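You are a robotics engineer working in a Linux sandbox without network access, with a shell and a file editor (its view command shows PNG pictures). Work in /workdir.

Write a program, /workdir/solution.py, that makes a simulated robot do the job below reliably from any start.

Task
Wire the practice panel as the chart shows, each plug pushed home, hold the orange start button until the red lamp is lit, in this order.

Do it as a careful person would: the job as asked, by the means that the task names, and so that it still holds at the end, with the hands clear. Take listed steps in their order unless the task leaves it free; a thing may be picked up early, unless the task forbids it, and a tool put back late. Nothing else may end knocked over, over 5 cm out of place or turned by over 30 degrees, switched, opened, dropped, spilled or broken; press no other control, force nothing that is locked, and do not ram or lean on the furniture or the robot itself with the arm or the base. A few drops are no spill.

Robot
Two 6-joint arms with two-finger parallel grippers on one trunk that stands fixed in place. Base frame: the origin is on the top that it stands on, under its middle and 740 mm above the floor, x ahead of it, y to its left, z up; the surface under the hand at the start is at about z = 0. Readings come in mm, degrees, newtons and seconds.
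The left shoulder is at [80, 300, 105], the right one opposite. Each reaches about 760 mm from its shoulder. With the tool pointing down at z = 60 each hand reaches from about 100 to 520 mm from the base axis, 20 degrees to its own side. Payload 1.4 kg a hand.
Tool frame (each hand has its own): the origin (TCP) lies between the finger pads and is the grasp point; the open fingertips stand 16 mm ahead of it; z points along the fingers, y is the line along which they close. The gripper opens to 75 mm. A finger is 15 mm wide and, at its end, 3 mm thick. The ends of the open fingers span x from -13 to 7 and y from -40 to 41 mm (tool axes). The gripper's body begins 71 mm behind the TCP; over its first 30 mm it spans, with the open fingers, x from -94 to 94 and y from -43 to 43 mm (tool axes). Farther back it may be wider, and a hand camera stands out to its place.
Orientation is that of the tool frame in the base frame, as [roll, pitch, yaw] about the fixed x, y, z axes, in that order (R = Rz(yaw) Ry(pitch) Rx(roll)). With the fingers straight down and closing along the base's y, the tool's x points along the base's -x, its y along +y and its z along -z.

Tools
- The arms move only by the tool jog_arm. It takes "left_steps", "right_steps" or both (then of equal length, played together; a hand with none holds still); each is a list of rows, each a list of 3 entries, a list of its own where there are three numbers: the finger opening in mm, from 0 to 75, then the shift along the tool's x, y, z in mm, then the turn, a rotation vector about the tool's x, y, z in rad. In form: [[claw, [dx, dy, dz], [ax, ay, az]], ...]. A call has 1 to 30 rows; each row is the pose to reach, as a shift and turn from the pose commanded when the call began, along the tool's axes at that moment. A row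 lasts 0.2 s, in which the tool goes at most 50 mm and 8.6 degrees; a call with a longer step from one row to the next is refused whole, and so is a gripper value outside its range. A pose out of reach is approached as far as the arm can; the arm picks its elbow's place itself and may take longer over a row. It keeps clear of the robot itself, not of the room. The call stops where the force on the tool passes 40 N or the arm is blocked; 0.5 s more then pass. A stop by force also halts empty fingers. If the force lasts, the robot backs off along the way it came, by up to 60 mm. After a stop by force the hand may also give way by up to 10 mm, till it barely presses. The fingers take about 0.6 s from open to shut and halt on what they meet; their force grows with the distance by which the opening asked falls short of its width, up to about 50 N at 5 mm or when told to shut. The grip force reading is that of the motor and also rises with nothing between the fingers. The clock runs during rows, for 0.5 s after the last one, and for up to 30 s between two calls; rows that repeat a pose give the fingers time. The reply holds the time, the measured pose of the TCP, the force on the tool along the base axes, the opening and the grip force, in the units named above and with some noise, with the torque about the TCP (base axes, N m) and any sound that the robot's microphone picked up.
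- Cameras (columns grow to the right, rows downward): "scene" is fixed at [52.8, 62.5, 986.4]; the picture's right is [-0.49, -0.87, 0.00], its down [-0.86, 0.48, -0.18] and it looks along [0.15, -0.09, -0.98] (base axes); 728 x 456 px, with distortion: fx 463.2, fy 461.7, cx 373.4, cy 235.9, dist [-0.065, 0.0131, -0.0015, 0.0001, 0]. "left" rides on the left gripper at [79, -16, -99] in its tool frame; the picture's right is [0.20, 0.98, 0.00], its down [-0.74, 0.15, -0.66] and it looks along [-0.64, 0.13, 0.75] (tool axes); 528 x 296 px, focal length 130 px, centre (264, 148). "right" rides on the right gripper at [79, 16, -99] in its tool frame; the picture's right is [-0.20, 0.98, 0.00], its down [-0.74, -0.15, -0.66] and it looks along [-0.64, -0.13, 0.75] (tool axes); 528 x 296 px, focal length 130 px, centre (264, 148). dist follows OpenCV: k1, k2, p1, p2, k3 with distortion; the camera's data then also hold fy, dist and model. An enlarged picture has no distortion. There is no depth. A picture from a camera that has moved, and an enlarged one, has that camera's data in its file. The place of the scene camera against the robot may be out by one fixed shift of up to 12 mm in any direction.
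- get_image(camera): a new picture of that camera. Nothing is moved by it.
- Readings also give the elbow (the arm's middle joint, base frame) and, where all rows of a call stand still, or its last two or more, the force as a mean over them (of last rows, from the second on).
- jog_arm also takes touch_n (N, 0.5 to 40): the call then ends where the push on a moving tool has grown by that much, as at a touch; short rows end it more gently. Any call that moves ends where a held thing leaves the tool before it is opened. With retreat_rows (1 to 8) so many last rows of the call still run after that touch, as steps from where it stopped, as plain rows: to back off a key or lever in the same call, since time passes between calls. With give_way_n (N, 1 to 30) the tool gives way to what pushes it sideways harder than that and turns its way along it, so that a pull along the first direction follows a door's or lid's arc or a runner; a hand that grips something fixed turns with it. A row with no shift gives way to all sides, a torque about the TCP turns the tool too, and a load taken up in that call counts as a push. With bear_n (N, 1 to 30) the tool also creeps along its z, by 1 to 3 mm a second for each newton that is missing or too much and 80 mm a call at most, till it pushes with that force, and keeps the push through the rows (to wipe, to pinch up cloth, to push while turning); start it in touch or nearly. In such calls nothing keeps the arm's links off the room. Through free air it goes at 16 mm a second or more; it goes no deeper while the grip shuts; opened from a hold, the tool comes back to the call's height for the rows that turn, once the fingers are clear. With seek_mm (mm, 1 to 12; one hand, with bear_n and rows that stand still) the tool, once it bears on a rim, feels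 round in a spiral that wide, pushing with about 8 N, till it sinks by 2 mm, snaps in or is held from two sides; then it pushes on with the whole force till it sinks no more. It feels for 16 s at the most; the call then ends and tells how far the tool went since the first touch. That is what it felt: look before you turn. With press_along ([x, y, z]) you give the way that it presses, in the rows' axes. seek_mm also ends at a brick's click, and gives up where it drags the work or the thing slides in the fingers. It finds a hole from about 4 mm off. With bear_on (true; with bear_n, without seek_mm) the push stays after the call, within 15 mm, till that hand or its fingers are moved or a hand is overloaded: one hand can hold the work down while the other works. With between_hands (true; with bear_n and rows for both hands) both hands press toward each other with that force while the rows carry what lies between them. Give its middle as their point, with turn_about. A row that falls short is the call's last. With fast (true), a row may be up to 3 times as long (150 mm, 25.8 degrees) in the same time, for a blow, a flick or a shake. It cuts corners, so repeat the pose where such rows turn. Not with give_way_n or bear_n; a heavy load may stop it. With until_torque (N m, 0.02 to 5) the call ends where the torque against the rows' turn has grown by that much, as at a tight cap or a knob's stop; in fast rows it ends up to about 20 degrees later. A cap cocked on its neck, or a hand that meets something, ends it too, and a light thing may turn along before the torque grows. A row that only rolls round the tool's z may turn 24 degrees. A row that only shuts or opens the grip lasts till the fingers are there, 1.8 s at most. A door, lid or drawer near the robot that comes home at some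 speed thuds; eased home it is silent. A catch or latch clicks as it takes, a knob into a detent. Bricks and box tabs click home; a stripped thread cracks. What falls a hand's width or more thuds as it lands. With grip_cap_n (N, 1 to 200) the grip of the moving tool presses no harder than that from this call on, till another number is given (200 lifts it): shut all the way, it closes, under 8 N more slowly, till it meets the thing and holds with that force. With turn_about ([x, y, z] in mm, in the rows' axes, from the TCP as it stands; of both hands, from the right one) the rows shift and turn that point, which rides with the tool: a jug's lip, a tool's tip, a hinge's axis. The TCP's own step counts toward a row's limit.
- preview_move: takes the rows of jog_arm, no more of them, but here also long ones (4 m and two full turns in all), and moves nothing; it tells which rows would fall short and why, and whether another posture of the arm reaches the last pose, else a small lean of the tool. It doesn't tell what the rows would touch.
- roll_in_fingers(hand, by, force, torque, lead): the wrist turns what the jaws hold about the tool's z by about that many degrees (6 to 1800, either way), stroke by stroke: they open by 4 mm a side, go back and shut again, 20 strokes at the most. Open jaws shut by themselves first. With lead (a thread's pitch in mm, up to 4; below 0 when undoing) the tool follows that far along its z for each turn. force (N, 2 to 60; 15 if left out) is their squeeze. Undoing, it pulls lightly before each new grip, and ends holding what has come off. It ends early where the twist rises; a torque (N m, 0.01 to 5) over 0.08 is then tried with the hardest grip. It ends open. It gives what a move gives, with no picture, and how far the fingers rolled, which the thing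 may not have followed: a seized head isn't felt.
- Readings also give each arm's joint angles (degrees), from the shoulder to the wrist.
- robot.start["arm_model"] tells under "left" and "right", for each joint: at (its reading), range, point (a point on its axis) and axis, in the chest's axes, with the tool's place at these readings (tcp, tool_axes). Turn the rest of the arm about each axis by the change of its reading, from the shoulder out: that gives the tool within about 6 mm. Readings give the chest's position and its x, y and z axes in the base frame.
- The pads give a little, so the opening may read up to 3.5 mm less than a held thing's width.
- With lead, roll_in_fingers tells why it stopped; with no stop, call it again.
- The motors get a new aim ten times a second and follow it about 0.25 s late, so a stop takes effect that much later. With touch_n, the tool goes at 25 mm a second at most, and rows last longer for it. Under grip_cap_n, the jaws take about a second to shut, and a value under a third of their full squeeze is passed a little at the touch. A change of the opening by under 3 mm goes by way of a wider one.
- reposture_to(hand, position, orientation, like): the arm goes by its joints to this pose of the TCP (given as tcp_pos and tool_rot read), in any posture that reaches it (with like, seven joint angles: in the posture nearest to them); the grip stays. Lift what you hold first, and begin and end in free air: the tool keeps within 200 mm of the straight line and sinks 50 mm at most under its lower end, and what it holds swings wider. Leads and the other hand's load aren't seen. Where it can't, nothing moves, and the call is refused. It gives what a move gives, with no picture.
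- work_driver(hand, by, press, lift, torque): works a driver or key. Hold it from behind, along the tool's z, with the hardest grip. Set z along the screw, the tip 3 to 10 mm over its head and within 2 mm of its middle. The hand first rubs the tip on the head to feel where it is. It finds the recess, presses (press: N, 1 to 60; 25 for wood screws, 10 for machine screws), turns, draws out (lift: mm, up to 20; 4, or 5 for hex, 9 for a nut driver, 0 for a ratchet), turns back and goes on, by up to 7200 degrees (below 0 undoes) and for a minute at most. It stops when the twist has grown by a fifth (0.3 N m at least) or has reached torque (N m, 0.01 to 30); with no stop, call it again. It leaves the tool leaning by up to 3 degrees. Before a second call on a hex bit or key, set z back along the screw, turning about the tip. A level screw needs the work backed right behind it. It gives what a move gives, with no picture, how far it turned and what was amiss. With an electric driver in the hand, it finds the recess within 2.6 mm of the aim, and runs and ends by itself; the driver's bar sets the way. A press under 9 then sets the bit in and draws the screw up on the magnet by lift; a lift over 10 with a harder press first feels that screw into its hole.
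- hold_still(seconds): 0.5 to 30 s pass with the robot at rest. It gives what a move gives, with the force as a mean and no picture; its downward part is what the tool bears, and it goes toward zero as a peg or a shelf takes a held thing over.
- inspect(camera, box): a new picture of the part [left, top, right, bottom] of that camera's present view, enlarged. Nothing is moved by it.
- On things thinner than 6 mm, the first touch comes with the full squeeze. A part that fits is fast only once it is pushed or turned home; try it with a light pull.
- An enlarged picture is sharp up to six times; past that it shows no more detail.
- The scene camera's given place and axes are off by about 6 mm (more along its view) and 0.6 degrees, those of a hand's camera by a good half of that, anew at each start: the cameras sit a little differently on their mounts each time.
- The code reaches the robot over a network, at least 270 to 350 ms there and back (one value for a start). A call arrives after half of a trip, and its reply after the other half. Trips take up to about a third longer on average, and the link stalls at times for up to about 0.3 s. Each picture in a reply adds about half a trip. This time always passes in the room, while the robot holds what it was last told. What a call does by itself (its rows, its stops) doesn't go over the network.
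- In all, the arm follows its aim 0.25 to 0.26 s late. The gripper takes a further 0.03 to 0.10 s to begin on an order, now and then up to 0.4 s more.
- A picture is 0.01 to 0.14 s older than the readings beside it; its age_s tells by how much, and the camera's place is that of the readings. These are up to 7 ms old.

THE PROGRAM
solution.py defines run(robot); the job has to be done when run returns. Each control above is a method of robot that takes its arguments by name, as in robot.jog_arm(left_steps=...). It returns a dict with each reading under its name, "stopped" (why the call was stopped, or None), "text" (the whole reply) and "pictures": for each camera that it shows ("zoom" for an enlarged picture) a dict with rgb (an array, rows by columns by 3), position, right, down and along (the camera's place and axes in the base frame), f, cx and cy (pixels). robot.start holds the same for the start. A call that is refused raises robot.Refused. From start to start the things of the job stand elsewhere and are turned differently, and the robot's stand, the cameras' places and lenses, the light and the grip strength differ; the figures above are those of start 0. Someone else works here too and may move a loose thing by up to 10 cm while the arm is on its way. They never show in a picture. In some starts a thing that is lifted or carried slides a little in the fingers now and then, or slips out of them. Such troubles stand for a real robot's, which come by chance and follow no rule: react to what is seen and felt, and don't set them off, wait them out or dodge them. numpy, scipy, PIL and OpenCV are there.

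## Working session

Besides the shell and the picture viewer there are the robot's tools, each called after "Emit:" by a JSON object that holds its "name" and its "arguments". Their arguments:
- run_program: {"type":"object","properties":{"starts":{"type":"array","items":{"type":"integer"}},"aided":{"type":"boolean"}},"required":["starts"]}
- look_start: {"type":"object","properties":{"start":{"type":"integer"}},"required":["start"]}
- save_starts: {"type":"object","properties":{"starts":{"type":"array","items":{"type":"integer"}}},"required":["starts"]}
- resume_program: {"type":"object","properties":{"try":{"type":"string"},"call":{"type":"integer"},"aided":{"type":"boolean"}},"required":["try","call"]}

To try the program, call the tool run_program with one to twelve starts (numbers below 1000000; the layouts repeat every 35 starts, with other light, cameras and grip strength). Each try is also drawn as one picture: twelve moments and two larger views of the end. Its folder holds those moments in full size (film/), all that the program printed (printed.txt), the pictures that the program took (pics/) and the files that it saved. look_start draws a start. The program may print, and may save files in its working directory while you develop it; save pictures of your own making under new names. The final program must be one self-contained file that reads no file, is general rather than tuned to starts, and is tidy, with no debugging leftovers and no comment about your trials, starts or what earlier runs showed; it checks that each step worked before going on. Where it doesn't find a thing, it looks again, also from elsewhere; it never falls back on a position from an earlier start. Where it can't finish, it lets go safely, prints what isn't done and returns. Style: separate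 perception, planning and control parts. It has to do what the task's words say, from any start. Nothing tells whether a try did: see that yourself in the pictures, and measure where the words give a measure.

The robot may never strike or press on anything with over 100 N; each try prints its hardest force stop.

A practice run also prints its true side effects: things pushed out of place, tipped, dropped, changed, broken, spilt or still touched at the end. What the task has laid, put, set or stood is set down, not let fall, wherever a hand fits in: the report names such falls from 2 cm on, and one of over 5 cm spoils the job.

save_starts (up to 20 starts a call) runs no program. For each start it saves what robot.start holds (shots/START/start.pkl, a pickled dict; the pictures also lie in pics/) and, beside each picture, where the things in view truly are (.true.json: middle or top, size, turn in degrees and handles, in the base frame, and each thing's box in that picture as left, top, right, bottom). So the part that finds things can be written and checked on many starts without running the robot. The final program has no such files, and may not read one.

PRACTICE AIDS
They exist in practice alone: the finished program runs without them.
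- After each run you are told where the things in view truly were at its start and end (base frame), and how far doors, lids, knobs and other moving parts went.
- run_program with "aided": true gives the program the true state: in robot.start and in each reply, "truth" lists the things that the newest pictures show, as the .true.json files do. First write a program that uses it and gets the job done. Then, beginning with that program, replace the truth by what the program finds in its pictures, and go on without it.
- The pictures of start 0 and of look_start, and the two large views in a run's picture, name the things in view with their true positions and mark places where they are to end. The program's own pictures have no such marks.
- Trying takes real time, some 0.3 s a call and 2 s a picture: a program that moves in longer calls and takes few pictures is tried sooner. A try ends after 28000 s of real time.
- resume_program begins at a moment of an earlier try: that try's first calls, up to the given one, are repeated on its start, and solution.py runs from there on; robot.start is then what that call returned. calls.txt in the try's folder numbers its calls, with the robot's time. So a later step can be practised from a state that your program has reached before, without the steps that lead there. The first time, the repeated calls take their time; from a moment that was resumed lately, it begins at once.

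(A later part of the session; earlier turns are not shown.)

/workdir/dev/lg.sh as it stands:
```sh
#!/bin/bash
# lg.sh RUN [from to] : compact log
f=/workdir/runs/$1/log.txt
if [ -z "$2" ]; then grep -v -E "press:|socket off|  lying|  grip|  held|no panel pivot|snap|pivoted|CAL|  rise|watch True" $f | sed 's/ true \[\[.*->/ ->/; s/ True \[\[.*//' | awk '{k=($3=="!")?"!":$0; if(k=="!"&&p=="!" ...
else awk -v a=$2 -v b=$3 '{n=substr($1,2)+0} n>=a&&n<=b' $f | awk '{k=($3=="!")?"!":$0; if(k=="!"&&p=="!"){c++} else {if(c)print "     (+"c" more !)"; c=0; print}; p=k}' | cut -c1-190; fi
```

Emit:
{"name": "run_program", "arguments": {"starts": [14,16,17,18,19,20,21,22,24,25,26,27], "aided": true}}

```text
start 14: the program ran to its end; ended at 1003 s after 508 calls; force stops 0; side effects: none; picture: runs/031_start14/film.png
truly, at the start (base frame, mm): red lead middle [309.0, 442.0, 3.0]; red plug middle [186.0, 448.0, 6.0], turned -78.0 degrees; red plug middle [197.0, 401.0, 6.0], turned -78.0 degrees; yellow lead middle [265.0, 274.0, 3.0]; yellow plug middle [144.0, 277.0, 6.0], turned -80.0 degrees; yellow plug middle [152.0, 230.0, 6.0], turned -80.0 degrees; green lead middle [177.0, -108.0, 3.0]; green plug middle [63.0, -63.0, 6.0], turned -80.0 degrees; green plug middle [72.0, -111.0, 6.0], turned -80.0 degrees; blue lead middle [380.0, -242.0, 3.0]; blue plug middle [264.0, -209.0, 6.0], turned -94.0 degrees; blue plug middle [260.0, -257.0, 6.0], turned -94.0 degrees; orange start button middle [283.0, 35.0, 62.0], slid to -0.0 (shut 0.0, open 4.0); red run lamp middle [283.0, -15.0, 58.0], turned -90.0 degrees; red pointer knob middle [350.0, 495.0, 16.0], turned -90.0 degrees; orange jog button middle [283.0, 87.0, 62.0], slid to -0.0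 (shut 0.0, open 4.0)
truly, at the end (base frame, mm): red lead middle [306.0, 146.0, 83.0]; red plug middle [247.0, 136.0, 63.0], turned -158.0 degrees; red plug middle [247.0, 182.0, 63.0], turned -99.0 degrees; yellow lead middle [219.0, 34.0, 97.0]; yellow plug middle [227.0, 35.0, 63.0], turned -158.0 degrees; yellow plug middle [187.0, 136.0, 63.0], turned -119.0 degrees; green lead middle [211.0, -10.0, 77.0]; green plug middle [227.0, -15.0, 63.0], turned -119.0 degrees; green plug middle [183.0, 35.0, 63.0], turned -19.0 degrees; blue lead middle [191.0, 116.0, 89.0]; blue plug middle [183.0, -15.0, 63.0], turned -9.0 degrees; blue plug middle [187.0, 182.0, 63.0], turned -60.0 degrees; orange start button middle [283.0, 35.0, 62.0], slid to -0.0 (shut 0.0, open 4.0); red run lamp middle [283.0, -15.0, 58.0], turned -90.0 degrees; steel thumb nut middle [265.0, 535.0, 7.0], turned -90.0 degrees; steel thumb nut middle [265.0, 595.0, 7.0], turned -90.0 degrees
truly, parts that move: orange start button slides from 0 (shut) to 4 (open) mm: -0 at the start, -0 to 4 on the way, -0 at the end; orange jog button slides from 0 (shut) to 4 (open) mm: -0 at the start, -0 to -0 on the way, -0 at the end
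Done: the panel is wired and the red lamp was lit.

start 16: the program ran to its end; ended at 1207 s after 558 calls; force stops 0; side effects: none; picture: runs/031_start16/film.png
truly, at the start (base frame, mm): red lead middle [287.0, 449.0, 3.0]; red plug middle [172.0, 410.0, 6.0], turned -60.0 degrees; yellow lead middle [163.0, 169.0, 3.0]; yellow plug middle [104.0, 169.0, 6.0], turned -129.0 degrees; yellow plug middle [74.0, 131.0, 6.0], turned -129.0 degrees; green lead middle [210.0, -120.0, 4.0]; green plug middle [125.0, -31.0, 6.0], turned -119.0 degrees; green plug middle [101.0, -73.0, 6.0], turned -119.0 degrees; blue lead middle [243.0, -166.0, 3.0]; blue plug middle [123.0, -184.0, 6.0], turned -70.0 degrees; blue plug middle [139.0, -229.0, 6.0], turned -70.0 degrees; orange start button middle [333.0, 35.0, 62.0], slid to -0.0 (shut 0.0, open 4.0); red run lamp middle [333.0, -15.0, 58.0], turned -90.0 degrees; orange jog button middle [333.0, 87.0, 62.0], slid to -0.0 (shut 0.0, open 4.0); red pointer knob middle [400.0, 495.0, 16.0], turned -90.0 degrees; wiring chart middle [536.0, -53.0, 133.0], turned -90.0 degrees
truly, at the end (base frame, mm): red lead middle [323.0, 109.0, 85.0]; red plug middle [297.0, 136.0, 63.0], turned -158.0 degrees; red plug middle [297.0, 182.0, 63.0], turned -110.0 degrees; yellow lead middle [294.0, 114.0, 81.0]; yellow plug middle [237.0, 136.0, 63.0], turned -112.0 degrees; yellow plug middle [277.0, 35.0, 63.0], turned -135.0 degrees; green lead middle [266.0, -27.0, 80.0]; green plug middle [277.0, -15.0, 63.0], turned 7.0 degrees; green plug middle [233.0, 35.0, 63.0], turned -73.0 degrees; blue lead middle [257.0, 61.0, 103.0]; blue plug middle [233.0, -15.0, 63.0], turned -8.0 degrees;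 blue plug middle [237.0, 182.0, 63.0], turned 79.0 degrees; orange start button middle [333.0, 35.0, 62.0], slid to -0.0 (shut 0.0, open 4.0); red run lamp middle [333.0, -15.0, 58.0], turned -90.0 degrees; white cam middle [245.0, 535.0, 7.0], turned -87.0 degrees; steel thumb nut middle [315.0, 535.0, 7.0], turned -90.0 degrees
truly, parts that move: orange start button slides from 0 (shut) to 4 (open) mm: -0 at the start, -0 to 4 on the way, -0 at the end; orange jog button slides from 0 (shut) to 4 (open) mm: -0 at the start, -0 to -0 on the way, -0 at the end
Done: the panel is wired and the red lamp was lit.

start 17: the program ran to its end; ended at 1028 s after 518 calls; force stops 0; side effects: none; picture: runs/031_start17/film.png
truly, at the start (base frame, mm): red lead middle [438.0, 419.0, 3.0]; red plug middle [318.0, 435.0, 6.0], turned -86.0 degrees; red plug middle [321.0, 387.0, 6.0], turned -86.0 degrees; yellow lead middle [283.0, 238.0, 3.0]; yellow plug middle [189.0, 295.0, 6.0], turned -126.0 degrees; yellow plug middle [161.0, 256.0, 6.0], turned -126.0 degrees; green lead middle [313.0, -175.0, 3.0]; green plug middle [196.0, -144.0, 6.0], turned -93.0 degrees; green plug middle [193.0, -192.0, 6.0], turned -93.0 degrees; blue lead middle [358.0, -306.0, 3.0]; blue plug middle [239.0, -279.0, 6.0], turned -91.0 degrees; blue plug middle [239.0, -327.0, 6.0], turned -91.0 degrees; orange start button middle [333.0, 35.0, 62.0], slid to -0.0 (shut 0.0, open 4.0); red run lamp middle [333.0, -15.0, 58.0], turned -90.0 degrees; wiring chart middle [540.0, 143.0, 133.0], turned -94.0 degrees; orange jog button middle [333.0, 87.0, 62.0], slid to -0.0 (shut 0.0, open 4.0)
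truly, at the end (base frame, mm): red lead middle [345.0, 126.0, 83.0]; red plug middle [297.0, 182.0, 63.0], turned -109.0 degrees; red plug middle [297.0, 136.0, 63.0], turned 22.0 degrees; yellow lead middle [292.0, 50.0, 97.0]; yellow plug middle [277.0, 35.0, 63.0], turned -179.0 degrees; yellow plug middle [237.0, 136.0, 63.0], turned -120.0 degrees; green lead middle [260.0, 8.0, 81.0]; green plug middle [277.0, -15.0, 63.0], turned -28.0 degrees; green plug middle [233.0, 35.0, 63.0], turned 157.0 degrees; blue lead middle [234.0, 103.0, 89.0]; blue plug middle [237.0, 182.0, 63.0], turned 154.0 degrees; blue plug middle [233.0, -15.0, 63.0], turned -29.0 degrees; orange start button middle [333.0, 35.0, 62.0], slid to -0.0 (shut 0.0, open 4.0); red run lamp middle [333.0, -15.0, 58.0], turned -90.0 degrees; white cam middle [245.0, 535.0, 7.0], turned -87.0 degrees; white cam middle [245.0, 595.0, 7.0], turned -102.0 degrees
truly, parts that move: orange start button slides from 0 (shut) to 4 (open) mm: -0 at the start, -0 to 4 on the way, -0 at the end; orange jog button slides from 0 (shut) to 4 (open) mm: -0 at the start, -0 to -0 on the way, -0 at the end
Done: the panel is wired and the red lamp was lit.

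start 18: the program ran to its end; ended at 1263 s after 593 calls; force stops 0; side effects: none; picture: runs/031_start18/film.png
truly, at the start (base frame, mm): red lead middle [267.0, 312.0, 3.0]; red plug middle [146.0, 315.0, 6.0], turned -80.0 degrees; red plug middle [154.0, 268.0, 6.0], turned -80.0 degrees; yellow lead middle [376.0, 228.0, 3.0]; yellow plug middle [263.0, 251.0, 6.0], turned -84.0 degrees; yellow plug middle [268.0, 203.0, 6.0], turned -84.0 degrees; green lead middle [236.0, -185.0, 3.0]; green plug middle [152.0, -96.0, 6.0], turned -113.0 degrees; green plug middle [134.0, -141.0, 6.0], turned -112.0 degrees; blue lead middle [384.0, -323.0, 3.0]; blue plug middle [285.0, -252.0, 6.0], turned -114.0 degrees; blue plug middle [265.0, -296.0, 6.0], turned -114.0 degrees; orange start button middle [333.0, -15.0, 62.0], slid to -0.0 (shut 0.0, open 4.0); red run lamp middle [333.0, -65.0, 58.0], turned -90.0 degrees; red pointer knob middle [400.0, 445.0, 16.0], turned -90.0 degrees; steel thumb nut middle [315.0, 485.0, 7.0], turned -90.0 degrees
truly, at the end (base frame, mm): red lead middle [347.0, 82.0, 91.0]; red plug middle [297.0, 86.0, 63.0], turned -160.0 degrees; red plug middle [297.0, 132.0, 63.0], turned -119.0 degrees; yellow lead middle [279.0, 28.0, 110.0]; yellow plug middle [277.0, -15.0, 63.0], turned 135.0 degrees; yellow plug middle [237.0, 86.0, 63.0], turned -139.0 degrees; green lead middle [250.0, -3.0, 85.0]; green plug middle [233.0, -15.0, 63.0], turned -163.0 degrees; green plug middle [277.0, -65.0, 63.0], turned -48.0 degrees; blue lead middle [278.0, 42.0, 97.0]; blue plug middle [233.0, -65.0, 63.0], turned -61.0 degrees; blue plug middle [237.0, 132.0, 63.0], turned -25.0 degrees; orange start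 button middle [333.0, -15.0, 62.0], slid to -0.0 (shut 0.0, open 4.0); red run lamp middle [333.0, -65.0, 58.0], turned -90.0 degrees; white cam middle [245.0, 485.0, 7.0], turned -87.0 degrees; white cam middle [245.0, 545.0, 7.0], turned -102.0 degrees
truly, parts that move: orange start button slides from 0 (shut) to 4 (open) mm: -0 at the start, -0 to 4 on the way, -0 at the end; orange jog button slides from 0 (shut) to 4 (open) mm: -0 at the start, -0 to -0 on the way, -0 at the end
Done: the panel is wired and the red lamp was lit.

start 19: the program ran to its end; ended at 1189 s after 580 calls; force stops 0; side effects: none; picture: runs/031_start19/film.png
truly, at the start (base frame, mm): red lead middle [376.0, 307.0, 3.0]; red plug middle [261.0, 346.0, 6.0], turned -97.0 degrees; yellow lead middle [398.0, 182.0, 3.0]; yellow plug middle [297.0, 200.0, 6.0], turned -71.0 degrees; yellow plug middle [312.0, 155.0, 6.0], turned -71.0 degrees; green lead middle [388.0, -241.0, 3.0]; green plug middle [269.0, -216.0, 6.0], turned -90.0 degrees; green plug middle [268.0, -264.0, 6.0], turned -90.0 degrees; blue lead middle [390.0, -468.0, 3.0]; blue plug middle [296.0, -391.0, 6.0], turned -117.0 degrees; blue plug middle [273.0, -434.0, 6.0], turned -117.0 degrees; orange start button middle [333.0, -65.0, 62.0], slid to -0.0 (shut 0.0, open 4.0); red run lamp middle [333.0, -115.0, 58.0], turned -90.0 degrees; red pointer knob middle [400.0, 395.0, 16.0], turned -90.0 degrees; steel thumb nut middle [315.0, 435.0, 7.0], turned -90.0 degrees; orange collar middle [415.0, 470.0, 11.0], turned -90.0 degrees
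truly, at the end (base frame, mm): red lead middle [344.0, 24.0, 93.0]; red plug middle [297.0, 36.0, 63.0], turned -116.0 degrees; red plug middle [297.0, 82.0, 63.0], turned -129.0 degrees; yellow lead middle [250.0, -57.0, 113.0]; yellow plug middle [277.0, -65.0, 63.0], turned -180.0 degrees; yellow plug middle [237.0, 36.0, 63.0], turned -140.0 degrees; green lead middle [275.0, -40.0, 82.0]; green plug middle [233.0, -65.0, 63.0], turned -176.0 degrees; green plug middle [277.0, -115.0, 63.0], turned -51.0 degrees; blue lead middle [257.0, -3.0, 115.0]; blue plug middle [237.0, 82.0, 63.0], turned 110.0 degrees; blue plug middle [233.0, -115.0, 63.0], turned -60.0 degrees; orange start button middle [333.0, -65.0, 62.0], slid to -0.0 (shut 0.0, open 4.0); red run lamp middle [333.0, -115.0, 58.0], turned -90.0 degrees; white cam middle [245.0, 495.0, 7.0], turned -102.0 degrees; white cam middle [245.0, 555.0, 7.0], turned -82.0 degrees
truly, parts that move: orange start button slides from 0 (shut) to 4 (open) mm: -0 at the start, -0 to 4 on the way, -0 at the end; orange jog button slides from 0 (shut) to 4 (open) mm: -0 at the start, -0 to -0 on the way, -0 at the end
Done: the panel is wired and the red lamp was lit.

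start 20: the program ran to its end; ended at 1123 s after 555 calls; force stops 0; side effects: none; picture: runs/031_start20/film.png
truly, at the start (base frame, mm): red lead middle [214.0, 187.0, 3.0]; red plug middle [94.0, 182.0, 6.0], turned -80.0 degrees; red plug middle [103.0, 135.0, 6.0], turned -80.0 degrees; yellow lead middle [327.0, 110.0, 3.0]; yellow plug middle [213.0, 153.0, 6.0], turned -99.0 degrees; yellow plug middle [206.0, 106.0, 6.0], turned -99.0 degrees; green lead middle [426.0, -347.0, 3.0]; green plug middle [318.0, -292.0, 6.0], turned -106.0 degrees; green plug middle [305.0, -338.0, 6.0], turned -106.0 degrees; blue lead middle [295.0, -390.0, 3.0]; blue plug middle [192.0, -450.0, 6.0], turned -68.0 degrees; orange start button middle [333.0, -115.0, 62.0], slid to -0.0 (shut 0.0, open 4.0); red run lamp middle [333.0, -165.0, 58.0], turned -90.0 degrees; red pointer knob middle [400.0, 345.0, 16.0], turned -90.0 degrees; steel thumb nut middle [315.0, 385.0, 7.0], turned -90.0 degrees; orange collar middle [415.0, 420.0, 11.0], turned -90.0 degrees
truly, at the end (base frame, mm): red lead middle [287.0, 29.0, 90.0]; red plug middle [297.0, 32.0, 63.0], turned -141.0 degrees; red plug middle [297.0, -14.0, 63.0], turned 96.0 degrees; yellow lead middle [306.0, -43.0, 90.0]; yellow plug middle [277.0, -115.0, 63.0], turned -55.0 degrees; yellow plug middle [237.0, -14.0, 63.0], turned -152.0 degrees; green lead middle [227.0, -94.0, 87.0]; green plug middle [277.0, -165.0, 63.0], turned -68.0 degrees; green plug middle [233.0, -115.0, 63.0], turned -25.0 degrees; blue lead middle [286.0, -55.0, 107.0]; blue plug middle [233.0, -165.0, 63.0], turned -81.0 degrees; blue plug middle [237.0, 32.0, 63.0], turned -36.0 degrees; orange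 start button middle [333.0, -115.0, 62.0], slid to -0.0 (shut 0.0, open 4.0); red run lamp middle [333.0, -165.0, 58.0], turned -90.0 degrees; white cam middle [245.0, 505.0, 7.0], turned -82.0 degrees; white cam middle [245.0, 445.0, 7.0], turned -102.0 degrees
truly, parts that move: orange start button slides from 0 (shut) to 4 (open) mm: -0 at the start, -0 to 4 on the way, -0 at the end; orange jog button slides from 0 (shut) to 4 (open) mm: -0 at the start, -0 to -0 on the way, -0 at the end
Setback: the left hand met something.
Setback: the yellow plug is not in the fingers.
Done: the panel is wired and the red lamp was lit.

start 21: the program ran to its end; ended at 1032 s after 539 calls; force stops 0; side effects: none; picture: runs/031_start21/film.png
truly, at the start (base frame, mm): red lead middle [376.0, 375.0, 3.0]; red plug middle [255.0, 365.0, 6.0], turned -74.0 degrees; red plug middle [268.0, 319.0, 6.0], turned -74.0 degrees; yellow lead middle [406.0, 238.0, 3.0]; yellow plug middle [312.0, 245.0, 6.0], turned -53.0 degrees; yellow plug middle [341.0, 207.0, 6.0], turned -53.0 degrees; green lead middle [461.0, -206.0, 3.0]; green plug middle [339.0, -202.0, 6.0], turned -81.0 degrees; green plug middle [347.0, -249.0, 6.0], turned -81.0 degrees; blue lead middle [424.0, -424.0, 3.0]; blue plug middle [339.0, -337.0, 6.0], turned -124.0 degrees; blue plug middle [312.0, -377.0, 6.0], turned -124.0 degrees; orange start button middle [333.0, -15.0, 62.0], slid to -0.0 (shut 0.0, open 4.0); red run lamp middle [333.0, -65.0, 58.0], turned -90.0 degrees; red pointer knob middle [400.0, 445.0, 16.0], turned -90.0 degrees; wiring chart middle [549.0, 129.0, 133.0], turned -83.0 degrees
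truly, at the end (base frame, mm): red lead middle [318.0, 63.0, 83.0]; red plug middle [297.0, 132.0, 63.0], turned -130.0 degrees; red plug middle [297.0, 86.0, 63.0], turned 65.0 degrees; yellow lead middle [254.0, 13.0, 92.0]; yellow plug middle [277.0, -15.0, 63.0], turned 136.0 degrees; yellow plug middle [237.0, 86.0, 63.0], turned -129.0 degrees; green lead middle [294.0, 4.0, 84.0]; green plug middle [277.0, -65.0, 63.0], turned -40.0 degrees; green plug middle [233.0, -15.0, 63.0], turned 14.0 degrees; blue lead middle [211.0, 57.0, 126.0]; blue plug middle [237.0, 132.0, 63.0], turned 155.0 degrees; blue plug middle [233.0, -65.0, 63.0], turned -51.0 degrees; orange start button middle [333.0, -15.0, 62.0], slid to -0.0 (shut 0.0, open 4.0); red run lamp middle [333.0, -65.0, 58.0], turned -90.0 degrees; white cam middle [245.0, 485.0, 7.0], turned -87.0 degrees; white cam middle [245.0, 545.0, 7.0], turned -102.0 degrees
truly, parts that move: orange start button slides from 0 (shut) to 4 (open) mm: -0 at the start, -0 to 4 on the way, -0 at the end; orange jog button slides from 0 (shut) to 4 (open) mm: -0 at the start, -0 to -0 on the way, -0 at the end
Done: the panel is wired and the red lamp was lit.

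start 22: the program ran to its end; ended at 1705 s after 778 calls; force stops 0; side effects: none; picture: runs/031_start22/film.png
truly, at the start (base frame, mm): red lead middle [228.0, 158.0, 3.0]; red plug middle [112.0, 179.0, 6.0], turned -96.0 degrees; red plug middle [107.0, 132.0, 6.0], turned -96.0 degrees; yellow lead middle [405.0, 105.0, 3.0]; yellow plug middle [307.0, 143.0, 6.0], turned -122.0 degrees; yellow plug middle [282.0, 102.0, 6.0], turned -122.0 degrees; green lead middle [284.0, -263.0, 3.0]; green plug middle [159.0, -254.0, 6.0], turned -71.0 degrees; green plug middle [175.0, -299.0, 6.0], turned -71.0 degrees; blue lead middle [398.0, -455.0, 3.0]; blue plug middle [302.0, -380.0, 6.0], turned -117.0 degrees; blue plug middle [281.0, -423.0, 6.0], turned -117.0 degrees; orange start button middle [333.0, -115.0, 62.0], slid to -0.0 (shut 0.0, open 4.0); red run lamp middle [333.0, -165.0, 58.0], turned -90.0 degrees; red pointer knob middle [400.0, 345.0, 16.0], turned -90.0 degrees; steel thumb nut middle [315.0, 385.0, 7.0], turned -90.0 degrees
truly, at the end (base frame, mm): red lead middle [352.0, 7.0, 80.0]; yellow lead middle [223.0, -66.0, 78.0]; yellow plug middle [277.0, -115.0, 63.0], turned -69.0 degrees; yellow plug middle [237.0, -14.0, 63.0], turned 6.0 degrees; green plug middle [163.0, -244.0, 6.0], turned 88.0 degrees; green plug middle [277.0, -165.0, 63.0], turned -70.0 degrees; blue lead middle [219.0, -37.0, 97.0]; blue plug middle [233.0, -165.0, 63.0], turned -80.0 degrees; orange start button middle [333.0, -115.0, 62.0], slid to -0.0 (shut 0.0, open 4.0); red run lamp middle [333.0, -165.0, 58.0], turned -90.0 degrees; orange jog button middle [333.0, -63.0, 62.0], slid to -0.0 (shut 0.0, open 4.0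); wiring chart middle [583.0, -103.0, 133.0], turned -83.0 degrees
truly, parts that move: orange start button slides from 0 (shut) to 4 (open) mm: -0 at the start, -0 to -0 on the way, -0 at the end; orange jog button slides from 0 (shut) to 4 (open) mm: -0 at the start, -0 to -0 on the way, -0 at the end
Setback: the left arm fell short on its way.
Setback: the right hand cannot take the green plug where it lies.
Setback: the left hand cannot take the green plug where it lies.
Setback: no yellow plug lies under the left hand.
Setback: the right hand cannot take the green plug where it lies.
Setback: the left hand cannot take the green plug where it lies.
Setback: the right hand cannot take the green plug where it lies.
Setback: the right hand cannot take the green plug where it lies.
Setback: the left hand cannot take the green plug where it lies.
Setback: the right hand cannot take the green plug where it lies.
Setback: the right hand cannot take the green plug where it lies.
dev time cap

start 24: the program ran to its end; ended at 1147 s after 568 calls; force stops 0; side effects: none; picture: runs/031_start24/film.png
truly, at the start (base frame, mm): red lead middle [226.0, 182.0, 6.0]; red plug middle [126.0, 124.0, 6.0], turned -59.0 degrees; red plug middle [151.0, 83.0, 6.0], turned -59.0 degrees; yellow lead middle [344.0, 202.0, 3.0]; yellow plug middle [223.0, 197.0, 6.0], turned -76.0 degrees; yellow plug middle [235.0, 150.0, 6.0], turned -76.0 degrees; green lead middle [430.0, -303.0, 3.0]; green plug middle [331.0, -299.0, 6.0], turned -72.0 degrees; green plug middle [346.0, -345.0, 6.0], turned -72.0 degrees; blue lead middle [227.0, -318.0, 3.0]; orange start button middle [333.0, -115.0, 62.0], slid to -0.0 (shut 0.0, open 4.0); red run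 lamp middle [333.0, -165.0, 58.0], turned -90.0 degrees; red pointer knob middle [400.0, 345.0, 16.0], turned -90.0 degrees; steel thumb nut middle [315.0, 385.0, 7.0], turned -90.0 degrees; orange collar middle [415.0, 420.0, 11.0], turned -90.0 degrees; steel thumb nut middle [315.0, 445.0, 7.0], turned -90.0 degrees
truly, at the end (base frame, mm): red lead middle [279.0, 61.0, 84.0]; red plug middle [297.0, -14.0, 63.0], turned -6.0 degrees; red plug middle [297.0, 32.0, 63.0], turned -76.0 degrees; yellow lead middle [301.0, -82.0, 86.0]; yellow plug middle [277.0, -115.0, 63.0], turned -178.0 degrees; yellow plug middle [237.0, -14.0, 63.0], turned -150.0 degrees; green lead middle [291.0, -166.0, 110.0]; green plug middle [277.0, -165.0, 63.0], turned -79.0 degrees; green plug middle [233.0, -115.0, 63.0], turned -69.0 degrees; blue lead middle [267.0, -56.0, 100.0]; blue plug middle [237.0, 32.0, 63.0], turned 144.0 degrees; blue plug middle [233.0, -165.0, 63.0], turned -81.0 degrees; orange start button middle [333.0, -115.0, 62.0], slid to -0.0 (shut 0.0, open 4.0); red run lamp middle [333.0, -165.0, 58.0], turned -90.0 degrees; white cam middle [245.0, 505.0, 7.0], turned -82.0 degrees; white cam middle [245.0, 445.0, 7.0], turned -102.0 degrees
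truly, parts that move: orange start button slides from 0 (shut) to 4 (open) mm: -0 at the start, -0 to 4 on the way, -0 at the end; orange jog button slides from 0 (shut) to 4 (open) mm: -0 at the start, -0 to 4 on the way, -0 at the end
Done: the panel is wired and the red lamp was lit.

start 25: the program ran to its end; ended at 1480 s after 733 calls; force stops 0; side effects: none; picture: runs/031_start25/film.png
truly, at the start (base frame, mm): red lead middle [451.0, 309.0, 3.0]; red plug middle [332.0, 285.0, 6.0], turned -67.0 degrees; red plug middle [351.0, 240.0, 6.0], turned -67.0 degrees; yellow lead middle [373.0, 86.0, 3.0]; yellow plug middle [270.0, 146.0, 6.0], turned -112.0 degrees; yellow plug middle [252.0, 101.0, 6.0], turned -112.0 degrees; green lead middle [183.0, -224.0, 3.0]; green plug middle [101.0, -154.0, 6.0], turned -75.0 degrees; green plug middle [113.0, -200.0, 6.0], turned -75.0 degrees; blue lead middle [254.0, -417.0, 3.0]; blue plug middle [164.0, -336.0, 6.0], turned -121.0 degrees; blue plug middle [139.0, -378.0, 6.0], turned -121.0 degrees; orange start button middle [333.0, -115.0, 62.0], slid to -0.0 (shut 0.0, open 4.0); red run lamp middle [333.0, -165.0, 58.0], turned -90.0 degrees; red pointer knob middle [400.0, 345.0, 16.0], turned -90.0 degrees; steel thumb nut middle [315.0, 385.0, 7.0], turned -90.0 degrees
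truly, at the end (base frame, mm): red lead middle [302.0, -50.0, 90.0]; red plug middle [297.0, -14.0, 63.0], turned -170.0 degrees; red plug middle [297.0, 32.0, 63.0], turned -140.0 degrees; yellow lead middle [253.0, -111.0, 98.0]; yellow plug middle [277.0, -115.0, 63.0], turned 135.0 degrees; yellow plug middle [237.0, -14.0, 63.0], turned -151.0 degrees; green lead middle [229.0, -171.0, 76.0]; green plug middle [277.0, -165.0, 63.0], turned 29.0 degrees; green plug middle [233.0, -115.0, 63.0], turned -74.0 degrees; blue lead middle [276.0, -76.0, 86.0]; blue plug middle [233.0, -165.0, 63.0], turned -118.0 degrees; blue plug middle [237.0, 32.0, 63.0], turned -80.0 degrees; orange start button middle [333.0, -115.0, 62.0], slid to -0.0 (shut 0.0, open 4.0); red run lamp middle [333.0, -165.0, 58.0], turned -90.0 degrees; white cam middle [245.0, 505.0, 7.0], turned -82.0 degrees; white cam middle [245.0, 445.0, 7.0], turned -102.0 degrees
truly, parts that move: orange start button slides from 0 (shut) to 4 (open) mm: -0 at the start, -0 to 4 on the way, -0 at the end; orange jog button slides from 0 (shut) to 4 (open) mm: -0 at the start, -0 to -0 on the way, -0 at the end
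Done: the panel is wired and the red lamp was lit.

start 26: the program ran to its end; ended at 1551 s after 763 calls; force stops 0; side effects: none; picture: runs/031_start26/film.png
truly, at the start (base frame, mm): red lead middle [227.0, 157.0, 3.0]; red plug middle [106.0, 145.0, 6.0], turned -73.0 degrees; red plug middle [120.0, 99.0, 6.0], turned -73.0 degrees; yellow lead middle [190.0, -65.0, 22.0]; yellow plug middle [143.0, 38.0, 6.0], turned -113.0 degrees; yellow plug middle [125.0, -6.0, 6.0], turned -113.0 degrees; green lead middle [269.0, -275.0, 4.0]; green plug middle [147.0, -264.0, 6.0], turned -74.0 degrees; green plug middle [160.0, -310.0, 6.0], turned -74.0 degrees; blue lead middle [407.0, -287.0, 3.0]; blue plug middle [287.0, -303.0, 6.0], turned -71.0 degrees; blue plug middle [302.0, -348.0, 6.0], turned -71.0 degrees; orange start button middle [333.0, -115.0, 62.0], slid to -0.0 (shut 0.0, open 4.0); red run lamp middle [333.0, -165.0, 58.0], turned -90.0 degrees; red pointer knob middle [400.0, 345.0, 16.0], turned -90.0 degrees; steel thumb nut middle [315.0, 385.0, 7.0], turned -90.0 degrees
truly, at the end (base frame, mm): red lead middle [299.0, -31.0, 86.0]; red plug middle [297.0, -14.0, 63.0], turned 144.0 degrees; red plug middle [297.0, 32.0, 63.0], turned -141.0 degrees; yellow lead middle [258.0, -61.0, 87.0]; yellow plug middle [237.0, -14.0, 63.0], turned -60.0 degrees; yellow plug middle [277.0, -115.0, 63.0], turned -134.0 degrees; green lead middle [300.0, -178.0, 92.0]; green plug middle [233.0, -115.0, 63.0], turned 64.0 degrees; green plug middle [277.0, -165.0, 63.0], turned -71.0 degrees; blue lead middle [273.0, -47.0, 107.0]; blue plug middle [233.0, -165.0, 63.0], turned -70.0 degrees; blue plug middle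 [237.0, 32.0, 63.0], turned -81.0 degrees; orange start button middle [333.0, -115.0, 62.0], slid to -0.0 (shut 0.0, open 4.0); red run lamp middle [333.0, -165.0, 58.0], turned -90.0 degrees; white cam middle [245.0, 505.0, 7.0], turned -82.0 degrees; white cam middle [245.0, 445.0, 7.0], turned -102.0 degrees
truly, parts that move: orange start button slides from 0 (shut) to 4 (open) mm: -0 at the start, -0 to 4 on the way, -0 at the end; orange jog button slides from 0 (shut) to 4 (open) mm: -0 at the start, -0 to -0 on the way, -0 at the end
Setback: no yellow plug lies under the right hand.
Done: the panel is wired and the red lamp was lit.

start 27: the program ran to its end; ended at 1571 s after 786 calls; force stops 1, the hardest at 40 N; side effects: none; picture: runs/031_start27/film.png
truly, at the start (base frame, mm): red lead middle [239.0, 172.0, 3.0]; red plug middle [149.0, 245.0, 6.0], turned -116.0 degrees; red plug middle [116.0, 207.0, 6.0], turned -114.0 degrees; yellow lead middle [244.0, 115.0, 3.0]; yellow plug middle [125.0, 70.0, 6.0], turned -58.0 degrees; yellow plug middle [160.0, 36.0, 6.0], turned -59.0 degrees; green lead middle [181.0, -224.0, 3.0]; green plug middle [104.0, -172.0, 6.0], turned -56.0 degrees; green plug middle [131.0, -211.0, 6.0], turned -56.0 degrees; blue lead middle [268.0, -362.0, 3.0]; blue plug middle [154.0, -320.0, 6.0], turned -99.0 degrees; orange start button middle [333.0, -115.0, 62.0], slid to -0.0 (shut 0.0, open 4.0); red run lamp middle [333.0, -165.0, 58.0], turned -90.0 degrees; red pointer knob middle [400.0, 345.0, 16.0], turned -90.0 degrees; steel thumb nut middle [315.0, 385.0, 7.0], turned -90.0 degrees; orange collar middle [415.0, 420.0, 11.0], turned -90.0 degrees
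truly, at the end (base frame, mm): red lead middle [289.0, -24.0, 87.0]; red plug middle [297.0, -14.0, 63.0], turned 105.0 degrees; red plug middle [297.0, 32.0, 63.0], turned -96.0 degrees; yellow lead middle [270.0, -55.0, 91.0]; yellow plug middle [237.0, -14.0, 63.0], turned 29.0 degrees; yellow plug middle [277.0, -115.0, 63.0], turned 134.0 degrees; green lead middle [267.0, -119.0, 78.0]; green plug middle [277.0, -165.0, 63.0], turned -66.0 degrees; green plug middle [233.0, -115.0, 63.0], turned -59.0 degrees; blue lead middle [229.0, -44.0, 92.0]; blue plug middle [237.0, 32.0, 63.0], turned 155.0 degrees; blue plug middle [233.0, -165.0, 63.0], turned -70.0 degrees; orange start button middle [333.0, -115.0, 62.0], slid to -0.0 (shut 0.0, open 4.0); red run lamp middle [333.0, -165.0, 58.0], turned -90.0 degrees; white cam middle [245.0, 505.0, 7.0], turned -82.0 degrees; white cam middle [245.0, 445.0, 7.0], turned -102.0 degrees
truly, parts that move: orange start button slides from 0 (shut) to 4 (open) mm: -0 at the start, -0 to 4 on the way, -0 at the end; orange jog button slides from 0 (shut) to 4 (open) mm: -0 at the start, -0 to -0 on the way, -0 at the end
Setback: the blue plug is not in the fingers.
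Done: the panel is wired and the red lamp was lit.
```

```bash
cd /workdir; for s in 24 22; do echo == $s; dev/lg.sh 031_start$s; done
```

```text
== 24
[28 66s] STUDY CHART
[31 66s] STEP green [[61, -255, 6, -163, 0], [47, -209, 6, -162, 0]] -> ('right', 'right', 'RUN X1', [47, -209], 'cost 41.7 grasp 3.5 open 27 angle 82')
[80 163s] INSERTED RUN X1
[84 175s] STEP green [[55, -243, 6, -83, 1]] -> ('right', 'right', 'START 14', [55, -243], 'cost 63.7 grasp 4.4 open 27 angle 89')
[135 275s] INSERTED START 14
[139 286s] STEP blue [[-138, -320, 6, -142, 0], [-166, -282, 6, -141, 1]] -> ('right', 'right', 'RUN X2', [-138, -320], 'cost 68.6 grasp 2.6 open 27 angle 66')
[188 383s] INSERTED RUN X2
[192 394s] STEP yellow [[-61, 287, 6, -166, 0], [-50, 240, 6, -166, 0]] -> ('left', 'left', 'FUSE 2', [-50, 240], 'cost 51.0 grasp 2.5 open 27 angle 66')
[236 481s] INSERTED FUSE 2
[240 494s] STEP yellow [[-32, 263, 6, 123, 0]] -> ('left', 'left', 'START 13', [-32, 263], 'cost 74.0 grasp 3.8 open 27 angle 82')
[302 605s] INSERTED START 13
[306 618s] STEP red [[-17, 195, 6, 144, 0], [37, 3, 58, -176, 0]] -> ('right', 'right', '+24 V', [-17, 195], 'cost 28.2 grasp 8.3 open 27 angle -90')
[326 670s] LAID [157.9   1.7  80.4] [[147, 17, 8, 112, 15], [50, 4, 64, 153, -12]]
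[329 676s] STEP red [[147, 17, 6, 98, 0], [51, 4, 58, 146, -2]] -> ('right', 'right', 'FUSE 1', [147, 17], 'cost 34.5 grasp 3.4 open 27 angle 66')
[396 793s] INSERTED FUSE 1
[400 806s] STEP red [[55, 4, 58, -159, -1]] -> ('right', 'right', '+24 V', [55, 4], 'cost 26.6 grasp 11.7 open 38 angle 86')
[408 823s] NOT SEEN LYING 55
[413 834s]   ! ['heard: click']
[457 913s] INSERTED +24 V
[461 926s] STEP blue [[-163, -257, 6, -135, 0]] -> ('right', 'right', '0 V', [-163, -257], 'cost 90.7 grasp 9.8 open 27 angle 74')
[462 933s]   ! ['right hand out of reach, approached as far as the arm can: row 19 (row 19: the arm would m']
[478 965s] DRAGGED
[481 970s] STEP blue [[-133, -301, 6, -127, 1]] -> ('right', 'right', '0 V', [-133, -301], 'cost 87.2 grasp 2.8 open 27 angle 65')
[525 1060s]   no panel push_home
[529 1065s] INSERTED 0 V
[541 1083s] LOOKED OVER left unseen set()
[542 1096s] LOOKED OVER right unseen set()
[551 1113s]   ! ['heard: click']
[553 1116s] LAMP True
[567 1135s] LOOKED OVER left unseen set()
[568 1147s] LOOKED OVER right unseen set()
[568 1147s] cpu 111.1 wall 1756.4
== 22
[28 65s] STEP green [[-126, -164, 6, -161, 0], [-110, -210, 6, -162, 0]] -> ('right', 'right', 'RUN X1', [-110, -210], 'cost 47.5 grasp 7.0 open 38 angle 63')
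[75 156s] INSERTED RUN X1
[79 168s] STEP green [[-121, -154, 6, -176, 1]] -> ('left', 'left', 'START 14', [-121, -154], 'cost 46.2 grasp 15.5 open 27 angle -87')
[82 183s]   (raise) the left arm fell short on its way
[83 185s]   ! ['left hand out of reach, approached as far as the arm can: row 1 (row 1: the arm would meet', 'the right upper arm leant on something, up to 5 N']
     (+1 more !)
[84 187s]   (raise) the left arm fell short on its way
[84 187s]   (raise) the left arm cannot reach its goal
[84 187s]   (raise) the left arm cannot reach its goal
[84 187s]   (raise) the left arm cannot reach its goal
[85 189s]   ! ['left hand out of reach, approached as far as the arm can: row 3 (row 3: joint 4 at its end']
[87 198s]   (raise) the left arm fell short on its way
[91 203s] STEP green [[-121, -154, 6, -176, 1]] -> ('right', 'right', 'START 14', [-121, -154], 'cost 46.8 grasp 16.0 open 38 angle -109')
[95 214s]   ! ["right hand would fall short: row 16, 17, 18, 19, 20, 21, 22, 23, 24, 25, 26, 27, 28, 29 (row 16: the arm would meet the robot's body; short by 5.0 mm "]
     (+5 more !)
[100 214s]   (raise) the right hand cannot take the green plug where it lies
[104 231s] STEP green [[-121, -155, 6, -176, 1]] -> ('left', 'left', 'START 14', [-121, -155], 'cost 55.0 grasp 16.3 open 27 angle -87')
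[108 244s] NOT SEEN LYING 130
[109 244s]   ! ['left hand would fall short: row 25, 26, 27, 28, 29 (row 25: the arm would meet the other arm; short by 5.0 mm and 0.0 degrees; no clear posture reache']
     (+5 more !)
[114 244s]   (raise) the left hand cannot take the green plug where it lies
[118 259s] STEP blue [[18, -291, 6, 152, -1], [-3, -334, 6, 154, 0]] -> ('right', 'right', 'RUN X2', [-3, -334], 'cost 67.4 grasp 2.9 open 27 angle 74')
[154 329s] ENTER FAILED
[174 364s] SWEPT [[-6, -261, 6, 71, 0], [-54, -75, 81, -171, 89]]
[196 394s] INSERTED RUN X2
[200 404s] STEP yellow [] -> None
[200 404s] HANDSEARCH yellow
[208 433s] STEP yellow [[22, 233, 7, 148, 0], [-3, 192, 7, 148, 0]] -> ('right', 'right', 'FUSE 2', [-3, 192], 'cost 39.6 grasp 8.4 open 27 angle -90')
[229 485s] LAID [-204.4   -3.9   75.4] [[111, 69, 37, -13, 31], [-188, 14, 6, 64, 0]]
[232 490s] STEP yellow [[-189, 13, 6, 64, 0]] -> ('right', 'right', 'FUSE 2', [-189, 13], 'cost 55.5 grasp 6.4 open 38 angle 66')
[291 603s] INSERTED FUSE 2
[295 614s] STEP yellow [] -> None
[295 614s] HANDSEARCH yellow
[301 632s]   learn [ -0.3   0.6   0.8 -12.3   0.7   4.5]
[309 661s] STEP yellow [[-64, 263, 6, -122, 0]] -> ('left', 'left', 'START 13', [-64, 263], 'cost 67.3 grasp 2.7 open 27 angle 66')
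[312 666s] NOT SEEN LYING 130
[312 666s]   (raise) no yellow plug lies under the left hand
[315 672s] STEP yellow [] -> None
[315 672s] HANDSEARCH yellow
[334 738s] STEP yellow [[115, 72, 7, -34, -1]] -> ('right', 'right', 'START 13', [115, 72], 'cost 39.5 grasp 10.4 open 27 angle -101')
[337 744s] NOT SEEN LYING 130
[341 749s] NOT SEEN LYING 55
[352 779s] LAID [-156.3  -65.1   77.6] [[-146, -80, 7, -98, 3], [-48, 76, 63, -84, 89]]
[355 784s] STEP yellow [[-145, -80, 6, -98, 0]] -> ('right', 'right', 'START 13', [-145, -80], 'cost 39.3 grasp 2.8 open 27 angle 66')
[409 888s] INSERTED START 13
[413 898s] STEP red [] -> None
[413 898s] HANDSEARCH red
[420 921s] STEP red [[-179, 222, 6, 174, -1]] -> ('left', 'left', '+24 V', [-179, 222], 'cost 65.4 grasp 2.6 open 27 angle 67')
[485 1037s] INSERTED +24 V
[489 1049s] STEP red [] -> None
[489 1049s] HANDSEARCH red
[491 1058s]   no panel search_spot
[492 1066s] STEP red [[-132, 254, 5, 120, 0]] -> ('left', 'left', 'FUSE 1', [-132, 254], 'cost 70.9 grasp 5.8 open 27 angle 82')
[551 1176s] INSERTED FUSE 1
[555 1189s] STEP blue [[-5, -261, 6, -108, 1]] -> ('right', 'right', '0 V', [-5, -261], 'cost 83.5 grasp 4.2 open 27 angle 89')
[611 1294s]   no panel push_home
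[615 1299s] INSERTED 0 V
[619 1312s] STEP green [[-121, -154, 6, -176, 1]] -> ('right', 'right', 'START 14', [-121, -154], 'cost 55.0 grasp 16.2 open 38 angle -109')
[623 1324s]   ! ["right hand would fall short: row 17, 18, 19, 20, 21, 22, 23, 24, 25, 26, 27, 28, 29 (row 17: the arm would meet the robot's body; short by 4.0 mm and "]
     (+5 more !)
[628 1324s]   (raise) the right hand cannot take the green plug where it lies
[632 1341s] STEP green [[-121, -154, 6, -176, 2]] -> ('left', 'left', 'START 14', [-121, -154], 'cost 63.2 grasp 16.5 open 27 angle -91')
[632 1341s] HANDSEARCH green
[639 1368s] STEP green [[-122, -155, 6, -176, 0]] -> ('left', 'left', 'START 14', [-122, -155], 'cost 62.4 grasp 15.4 open 27 angle -88')
[643 1379s] NOT SEEN LYING 130
[644 1379s]   ! ['left hand would fall short: row 24, 25, 26, 27, 28, 29 (row 24: the arm would meet the other arm; short by 3.0 mm and 0.0 degrees; no clear posture re']
     (+5 more !)
[649 1379s]   (raise) the left hand cannot take the green plug where it lies
[653 1397s] STEP green [[-121, -154, 6, -177, 0]] -> ('right', 'right', 'START 14', [-121, -154], 'cost 76.9 grasp 30.1 open 27 angle 119')
[653 1397s] HANDSEARCH green
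[660 1422s] STEP green [[-122, -154, 6, -176, -1]] -> ('right', 'right', 'START 14', [-122, -154], 'cost 76.8 grasp 29.8 open 19 angle 114')
[663 1428s]   ! ["right hand would fall short: row 29 (row 29: the arm would meet the robot's body; short by 17.0 mm and 0.0 degrees; no clear posture reaches the last "]
     (+5 more !)
[668 1428s]   (raise) the right hand cannot take the green plug where it lies
[671 1439s] STEP green [[-121, -154, 6, -176, 1]] -> ('right', 'right', 'START 14', [-121, -154], 'cost 90.4 grasp 35.2 open 19 angle 113')
[671 1439s] HANDSEARCH green
[678 1465s] STEP green [[-122, -155, 6, -175, 0]] -> ('right', 'right', 'START 14', [-122, -155], 'cost 89.5 grasp 34.0 open 19 angle 113')
[681 1470s]   ! ["right hand would fall short: row 28, 29 (row 28: the arm would meet the robot's body; short by 5.0 mm and 0.0 degrees; no clear posture reaches the la"]
     (+3 more !)
[689 1485s] NOT SEEN LYING 130
[690 1485s]   ! ["right hand would fall short: row 28, 29 (row 28: the arm would meet the robot's body; short by 5.0 mm and 0.0 degrees; no clear posture reaches the la"]
     (+5 more !)
[695 1485s]   (raise) the right hand cannot take the green plug where it lies
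[699 1505s] STEP green [[-121, -154, 6, -177, 0]] -> ('left', 'left', 'START 14', [-121, -154], 'cost 92.9 grasp 38.2 open 27 angle -92')
[699 1505s] HANDSEARCH green
[706 1531s] STEP green [[-121, -155, 6, -176, 0]] -> ('left', 'left', 'START 14', [-121, -155], 'cost 93.1 grasp 38.4 open 27 angle -85')
[710 1542s] NOT SEEN LYING 130
[714 1548s] NOT SEEN LYING 55
[715 1548s]   ! ['left hand would fall short: row 29 (row 29: the arm would meet the other arm; short by 4.0 mm and 0.0 degrees; no clear posture reaches the last pose ']
     (+5 more !)
[720 1548s]   (raise) the left hand cannot take the green plug where it lies
[724 1565s] STEP green [[-121, -155, 6, -176, 1]] -> ('right', 'right', 'START 14', [-121, -155], 'cost 100.5 grasp 37.3 open 19 angle 113')
[724 1565s] HANDSEARCH green
[731 1590s] STEP green [[-121, -155, 5, -176, -1]] -> ('right', 'right', 'START 14', [-121, -155], 'cost 101.6 grasp 38.4 open 19 angle 114')
[734 1595s]   ! ["right hand would fall short: row 25, 26, 27, 28, 29 (row 25: the arm would meet the robot's body; short by 6.0 mm and 0.0 degrees; no clear posture re"]
[739 1608s] NOT SEEN LYING 130
[740 1608s]   ! ["right hand would fall short: row 29 (row 29: the arm would meet the robot's body; short by 3.0 mm and 0.0 degrees; no clear posture reaches the last p"]
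     (+5 more !)
[745 1608s]   (raise) the right hand cannot take the green plug where it lies
[749 1626s] STEP green [[-121, -154, 6, -177, 0]] -> ('right', 'right', 'START 14', [-121, -154], 'cost 112.4 grasp 41.2 open 19 angle 113')
[749 1626s] HANDSEARCH green
[756 1653s] STEP green [[-121, -154, 6, -176, 0]] -> ('right', 'right', 'START 14', [-121, -154], 'cost 111.8 grasp 40.7 open 19 angle 114')
[759 1658s]   ! ["right hand would fall short: row 24, 25, 26, 27, 28, 29 (row 24: the arm would meet the robot's body; short by 3.0 mm and 0.0 degrees; no clear postur"]
     (+1 more !)
[765 1671s] NOT SEEN LYING 130
[766 1671s]   ! ["right hand would fall short: row 27, 28, 29 (row 27: the arm would meet the robot's body; short by 4.0 mm and 0.0 degrees; no clear posture reaches th"]
     (+5 more !)
[771 1671s]   (raise) the right hand cannot take the green plug where it lies
[775 1691s] STEP green [[-121, -154, 6, -176, 1]] -> ('left', 'left', 'START 14', [-121, -154], 'cost 102.2 grasp 39.5 open 38 angle -96')
[775 1691s] HANDSEARCH green
[778 1705s] TIME CAP
[778 1705s] cpu 210.2 wall 2240.6
```

```bash
cd /workdir && dev/lg.sh 031_start24 300 420 | grep -v -E "socket off|press:" | cut -c1-230; grep STEP runs/031_start24/log.txt | cut -c1-260; cat dev/show.py
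```

```text
[302 605s]   rise -0.4
[302 605s]   rise -0.4
[302 605s] INSERTED START 13 True [[-8, -25, 63, 91, 90], [-48, 76, 63, 120, 90]]
[306 618s] STEP red [[-17, 195, 6, 144, 0], [37, 3, 58, -176, 0]] true [[-17, 195, 6, 144, 0], [36, 3, 60, -179, 7]] -> ('right', 'right', '+24 V', [-17, 195], 'cost 28.2 grasp 8.3 open 27 a
[309 631s]   lying [-17, 195, 5, 144, 3] others 0 true [[-17, 195, 6, 144, 0], [36, 3, 60, -179, 7]]
[313 637s]   lying [-18, 197, 6, 144, 0] others 0 true [[-17, 195, 6, 144, 0], [36, 3, 60, -179, 7]]
[320 650s]   grip ang -89.6 back 23.0 sunk 0.0 at [ -5.1 187.5  15.9]
[320 650s]   grip: lean 0 open 27 cost 8.3
[322 652s]   held ang -89.7 back 21.1 sunk -0.8 y0.0 b0.31 p0.67 v1 gap 11.1
[326 670s] LAID [157.9   1.7  80.4] [[147, 17, 8, 112, 15], [50, 4, 64, 153, -12]]
[329 676s] STEP red [[147, 17, 6, 98, 0], [51, 4, 58, 146, -2]] true [[147, 17, 8, 112, 15], [50, 4, 64, 153, -12]] -> ('right', 'right', 'FUSE 1', [147, 17], 'cost 34.5 grasp 3.4 open 27 an
[331 684s]   lying [146, 17, 7, 92, 1] others 1 true [[147, 17, 8, 112, 15], [50, 4, 64, 153, -12]]
[334 688s]   lying [144, 17, 8, 92, 2] others 0 true [[145, 17, 7, 103, 6], [51, 4, 64, 155, -12]]
[340 700s]   grip ang 63.7 back 23.0 sunk 0.0 at [147.3  -1.3  20.4]
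[340 700s]   grip: lean -0 open 27 cost 2.9
[342 702s]   held ang 63.6 back 21.9 sunk 3.4 y0.0 b0.82 p0.92 v1 gap 11.3
[353 728s]   held ang 27.1 back 23.4 sunk 2.9 y-0.1 b0.72 p0.60 v1 gap 11.1
[353 728s] pivoted [ 94.4  -0.7 124.3] [[104, 0, 98, -136, 83], [56, 2, 63, 159, -9]]
[356 739s]   watch True eye [-143.6  215.3  122. ] side 0.90 holder az -146
[390 785s]   ! ['heard: snap']
[392 788s]   rise after push 0.4 [[12, 76, 63, -96, 90], [53, 4, 63, -157, -8]]
[396 793s]   rise -0.6
[396 793s]   rise 0.1
[396 793s] INSERTED FUSE 1 True [[12, 76, 63, -96, 90], [54, 4, 63, -157, -8]]
[400 806s] STEP red [[55, 4, 58, -159, -1]] true [[12, 76, 63, -96, 90], [54, 4, 63, -157, -8]] -> ('right', 'right', '+24 V', [55, 4], 'cost 26.6 grasp 11.7 open 38 angle 86')
[402 814s]   lying [54, 5, 57, -160, -3] others 0 true [[12, 76, 63, -96, 90], [54, 4, 63, -157, -8]]
[408 823s] NOT SEEN LYING 55
[413 834s]   ! ['heard: click']
[415 838s]   grip ang 87.6 back 23.0 sunk 0.0 at [69.9  4.  73.9]
[415 838s]   grip: lean 16 open 19 cost 22.3
[417 840s]   held ang 87.7 back 23.8 sunk 3.5 y-0.0 b0.75 p0.35 v1 gap 11.2
[419 845s]   no panel pivot
[31 66s] STEP green [[61, -255, 6, -163, 0], [47, -209, 6, -162, 0]] true [[46, -209, 6, -162, 0], [61, -255, 6, -162, 0]] -> ('right', 'right', 'RUN X1', [47, -209], 'cost 41.7 grasp 3.5 open 27 angle 82')
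[84 175s] STEP green [[55, -243, 6, -83, 1]] true [[-8, -75, 63, -169, 89], [55, -243, 6, -84, 0]] -> ('right', 'right', 'START 14', [55, -243], 'cost 63.7 grasp 4.4 open 27 angle 89')
[139 286s] STEP blue [[-138, -320, 6, -142, 0], [-166, -282, 6, -141, 1]] true [[-167, -281, 6, -143, 0], [-138, -319, 6, -143, 0]] -> ('right', 'right', 'RUN X2', [-138, -320], 'cost 68.6 grasp 2.6 open 27 angle 66')
[192 394s] STEP yellow [[-61, 287, 6, -166, 0], [-50, 240, 6, -166, 0]] true [[-62, 287, 6, -166, 0], [-50, 240, 6, -166, 0]] -> ('left', 'left', 'FUSE 2', [-50, 240], 'cost 51.0 grasp 2.5 open 27 angle 66')
[240 494s] STEP yellow [[-32, 263, 6, 123, 0]] true [[-32, 264, 7, 123, 3], [-48, 76, 63, 120, 90]] -> ('left', 'left', 'START 13', [-32, 263], 'cost 74.0 grasp 3.8 open 27 angle 82')
[306 618s] STEP red [[-17, 195, 6, 144, 0], [37, 3, 58, -176, 0]] true [[-17, 195, 6, 144, 0], [36, 3, 60, -179, 7]] -> ('right', 'right', '+24 V', [-17, 195], 'cost 28.2 grasp 8.3 open 27 angle -90')
[329 676s] STEP red [[147, 17, 6, 98, 0], [51, 4, 58, 146, -2]] true [[147, 17, 8, 112, 15], [50, 4, 64, 153, -12]] -> ('right', 'right', 'FUSE 1', [147, 17], 'cost 34.5 grasp 3.4 open 27 angle 66')
[400 806s] STEP red [[55, 4, 58, -159, -1]] true [[12, 76, 63, -96, 90], [54, 4, 63, -157, -8]] -> ('right', 'right', '+24 V', [55, 4], 'cost 26.6 grasp 11.7 open 38 angle 86')
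[461 926s] STEP blue [[-163, -257, 6, -135, 0]] true [[-164, -256, 6, 44, 0], [-52, -75, 63, -171, 89]] -> ('right', 'right', '0 V', [-163, -257], 'cost 90.7 grasp 9.8 open 27 angle 74')
[481 970s] STEP blue [[-133, -301, 6, -127, 1]] true [[-134, -301, 6, 53, 0], [-52, -75, 63, -171, 90]] -> ('right', 'right', '0 V', [-133, -301], 'cost 87.2 grasp 2.8 open 27 angle 65')
from u2 import *
V=views(sys.argv[1]); cols=int(sys.argv[2]); a=sys.argv[3]
if ',' in a: w=[int(x) for x in a.split(',') if x]; V=[d for d in V if d['n'] in w]
elif a.isdigit(): V=[d for d in V if int(a)<=d['n']<=int(sys.argv[4])]
else: V=[d for d in V if d['kind']==a][:24]
sheet([mkview(d).rgb for d in V],cols,['%d %s'%(d['n'],d['kind']) for d in V])
```

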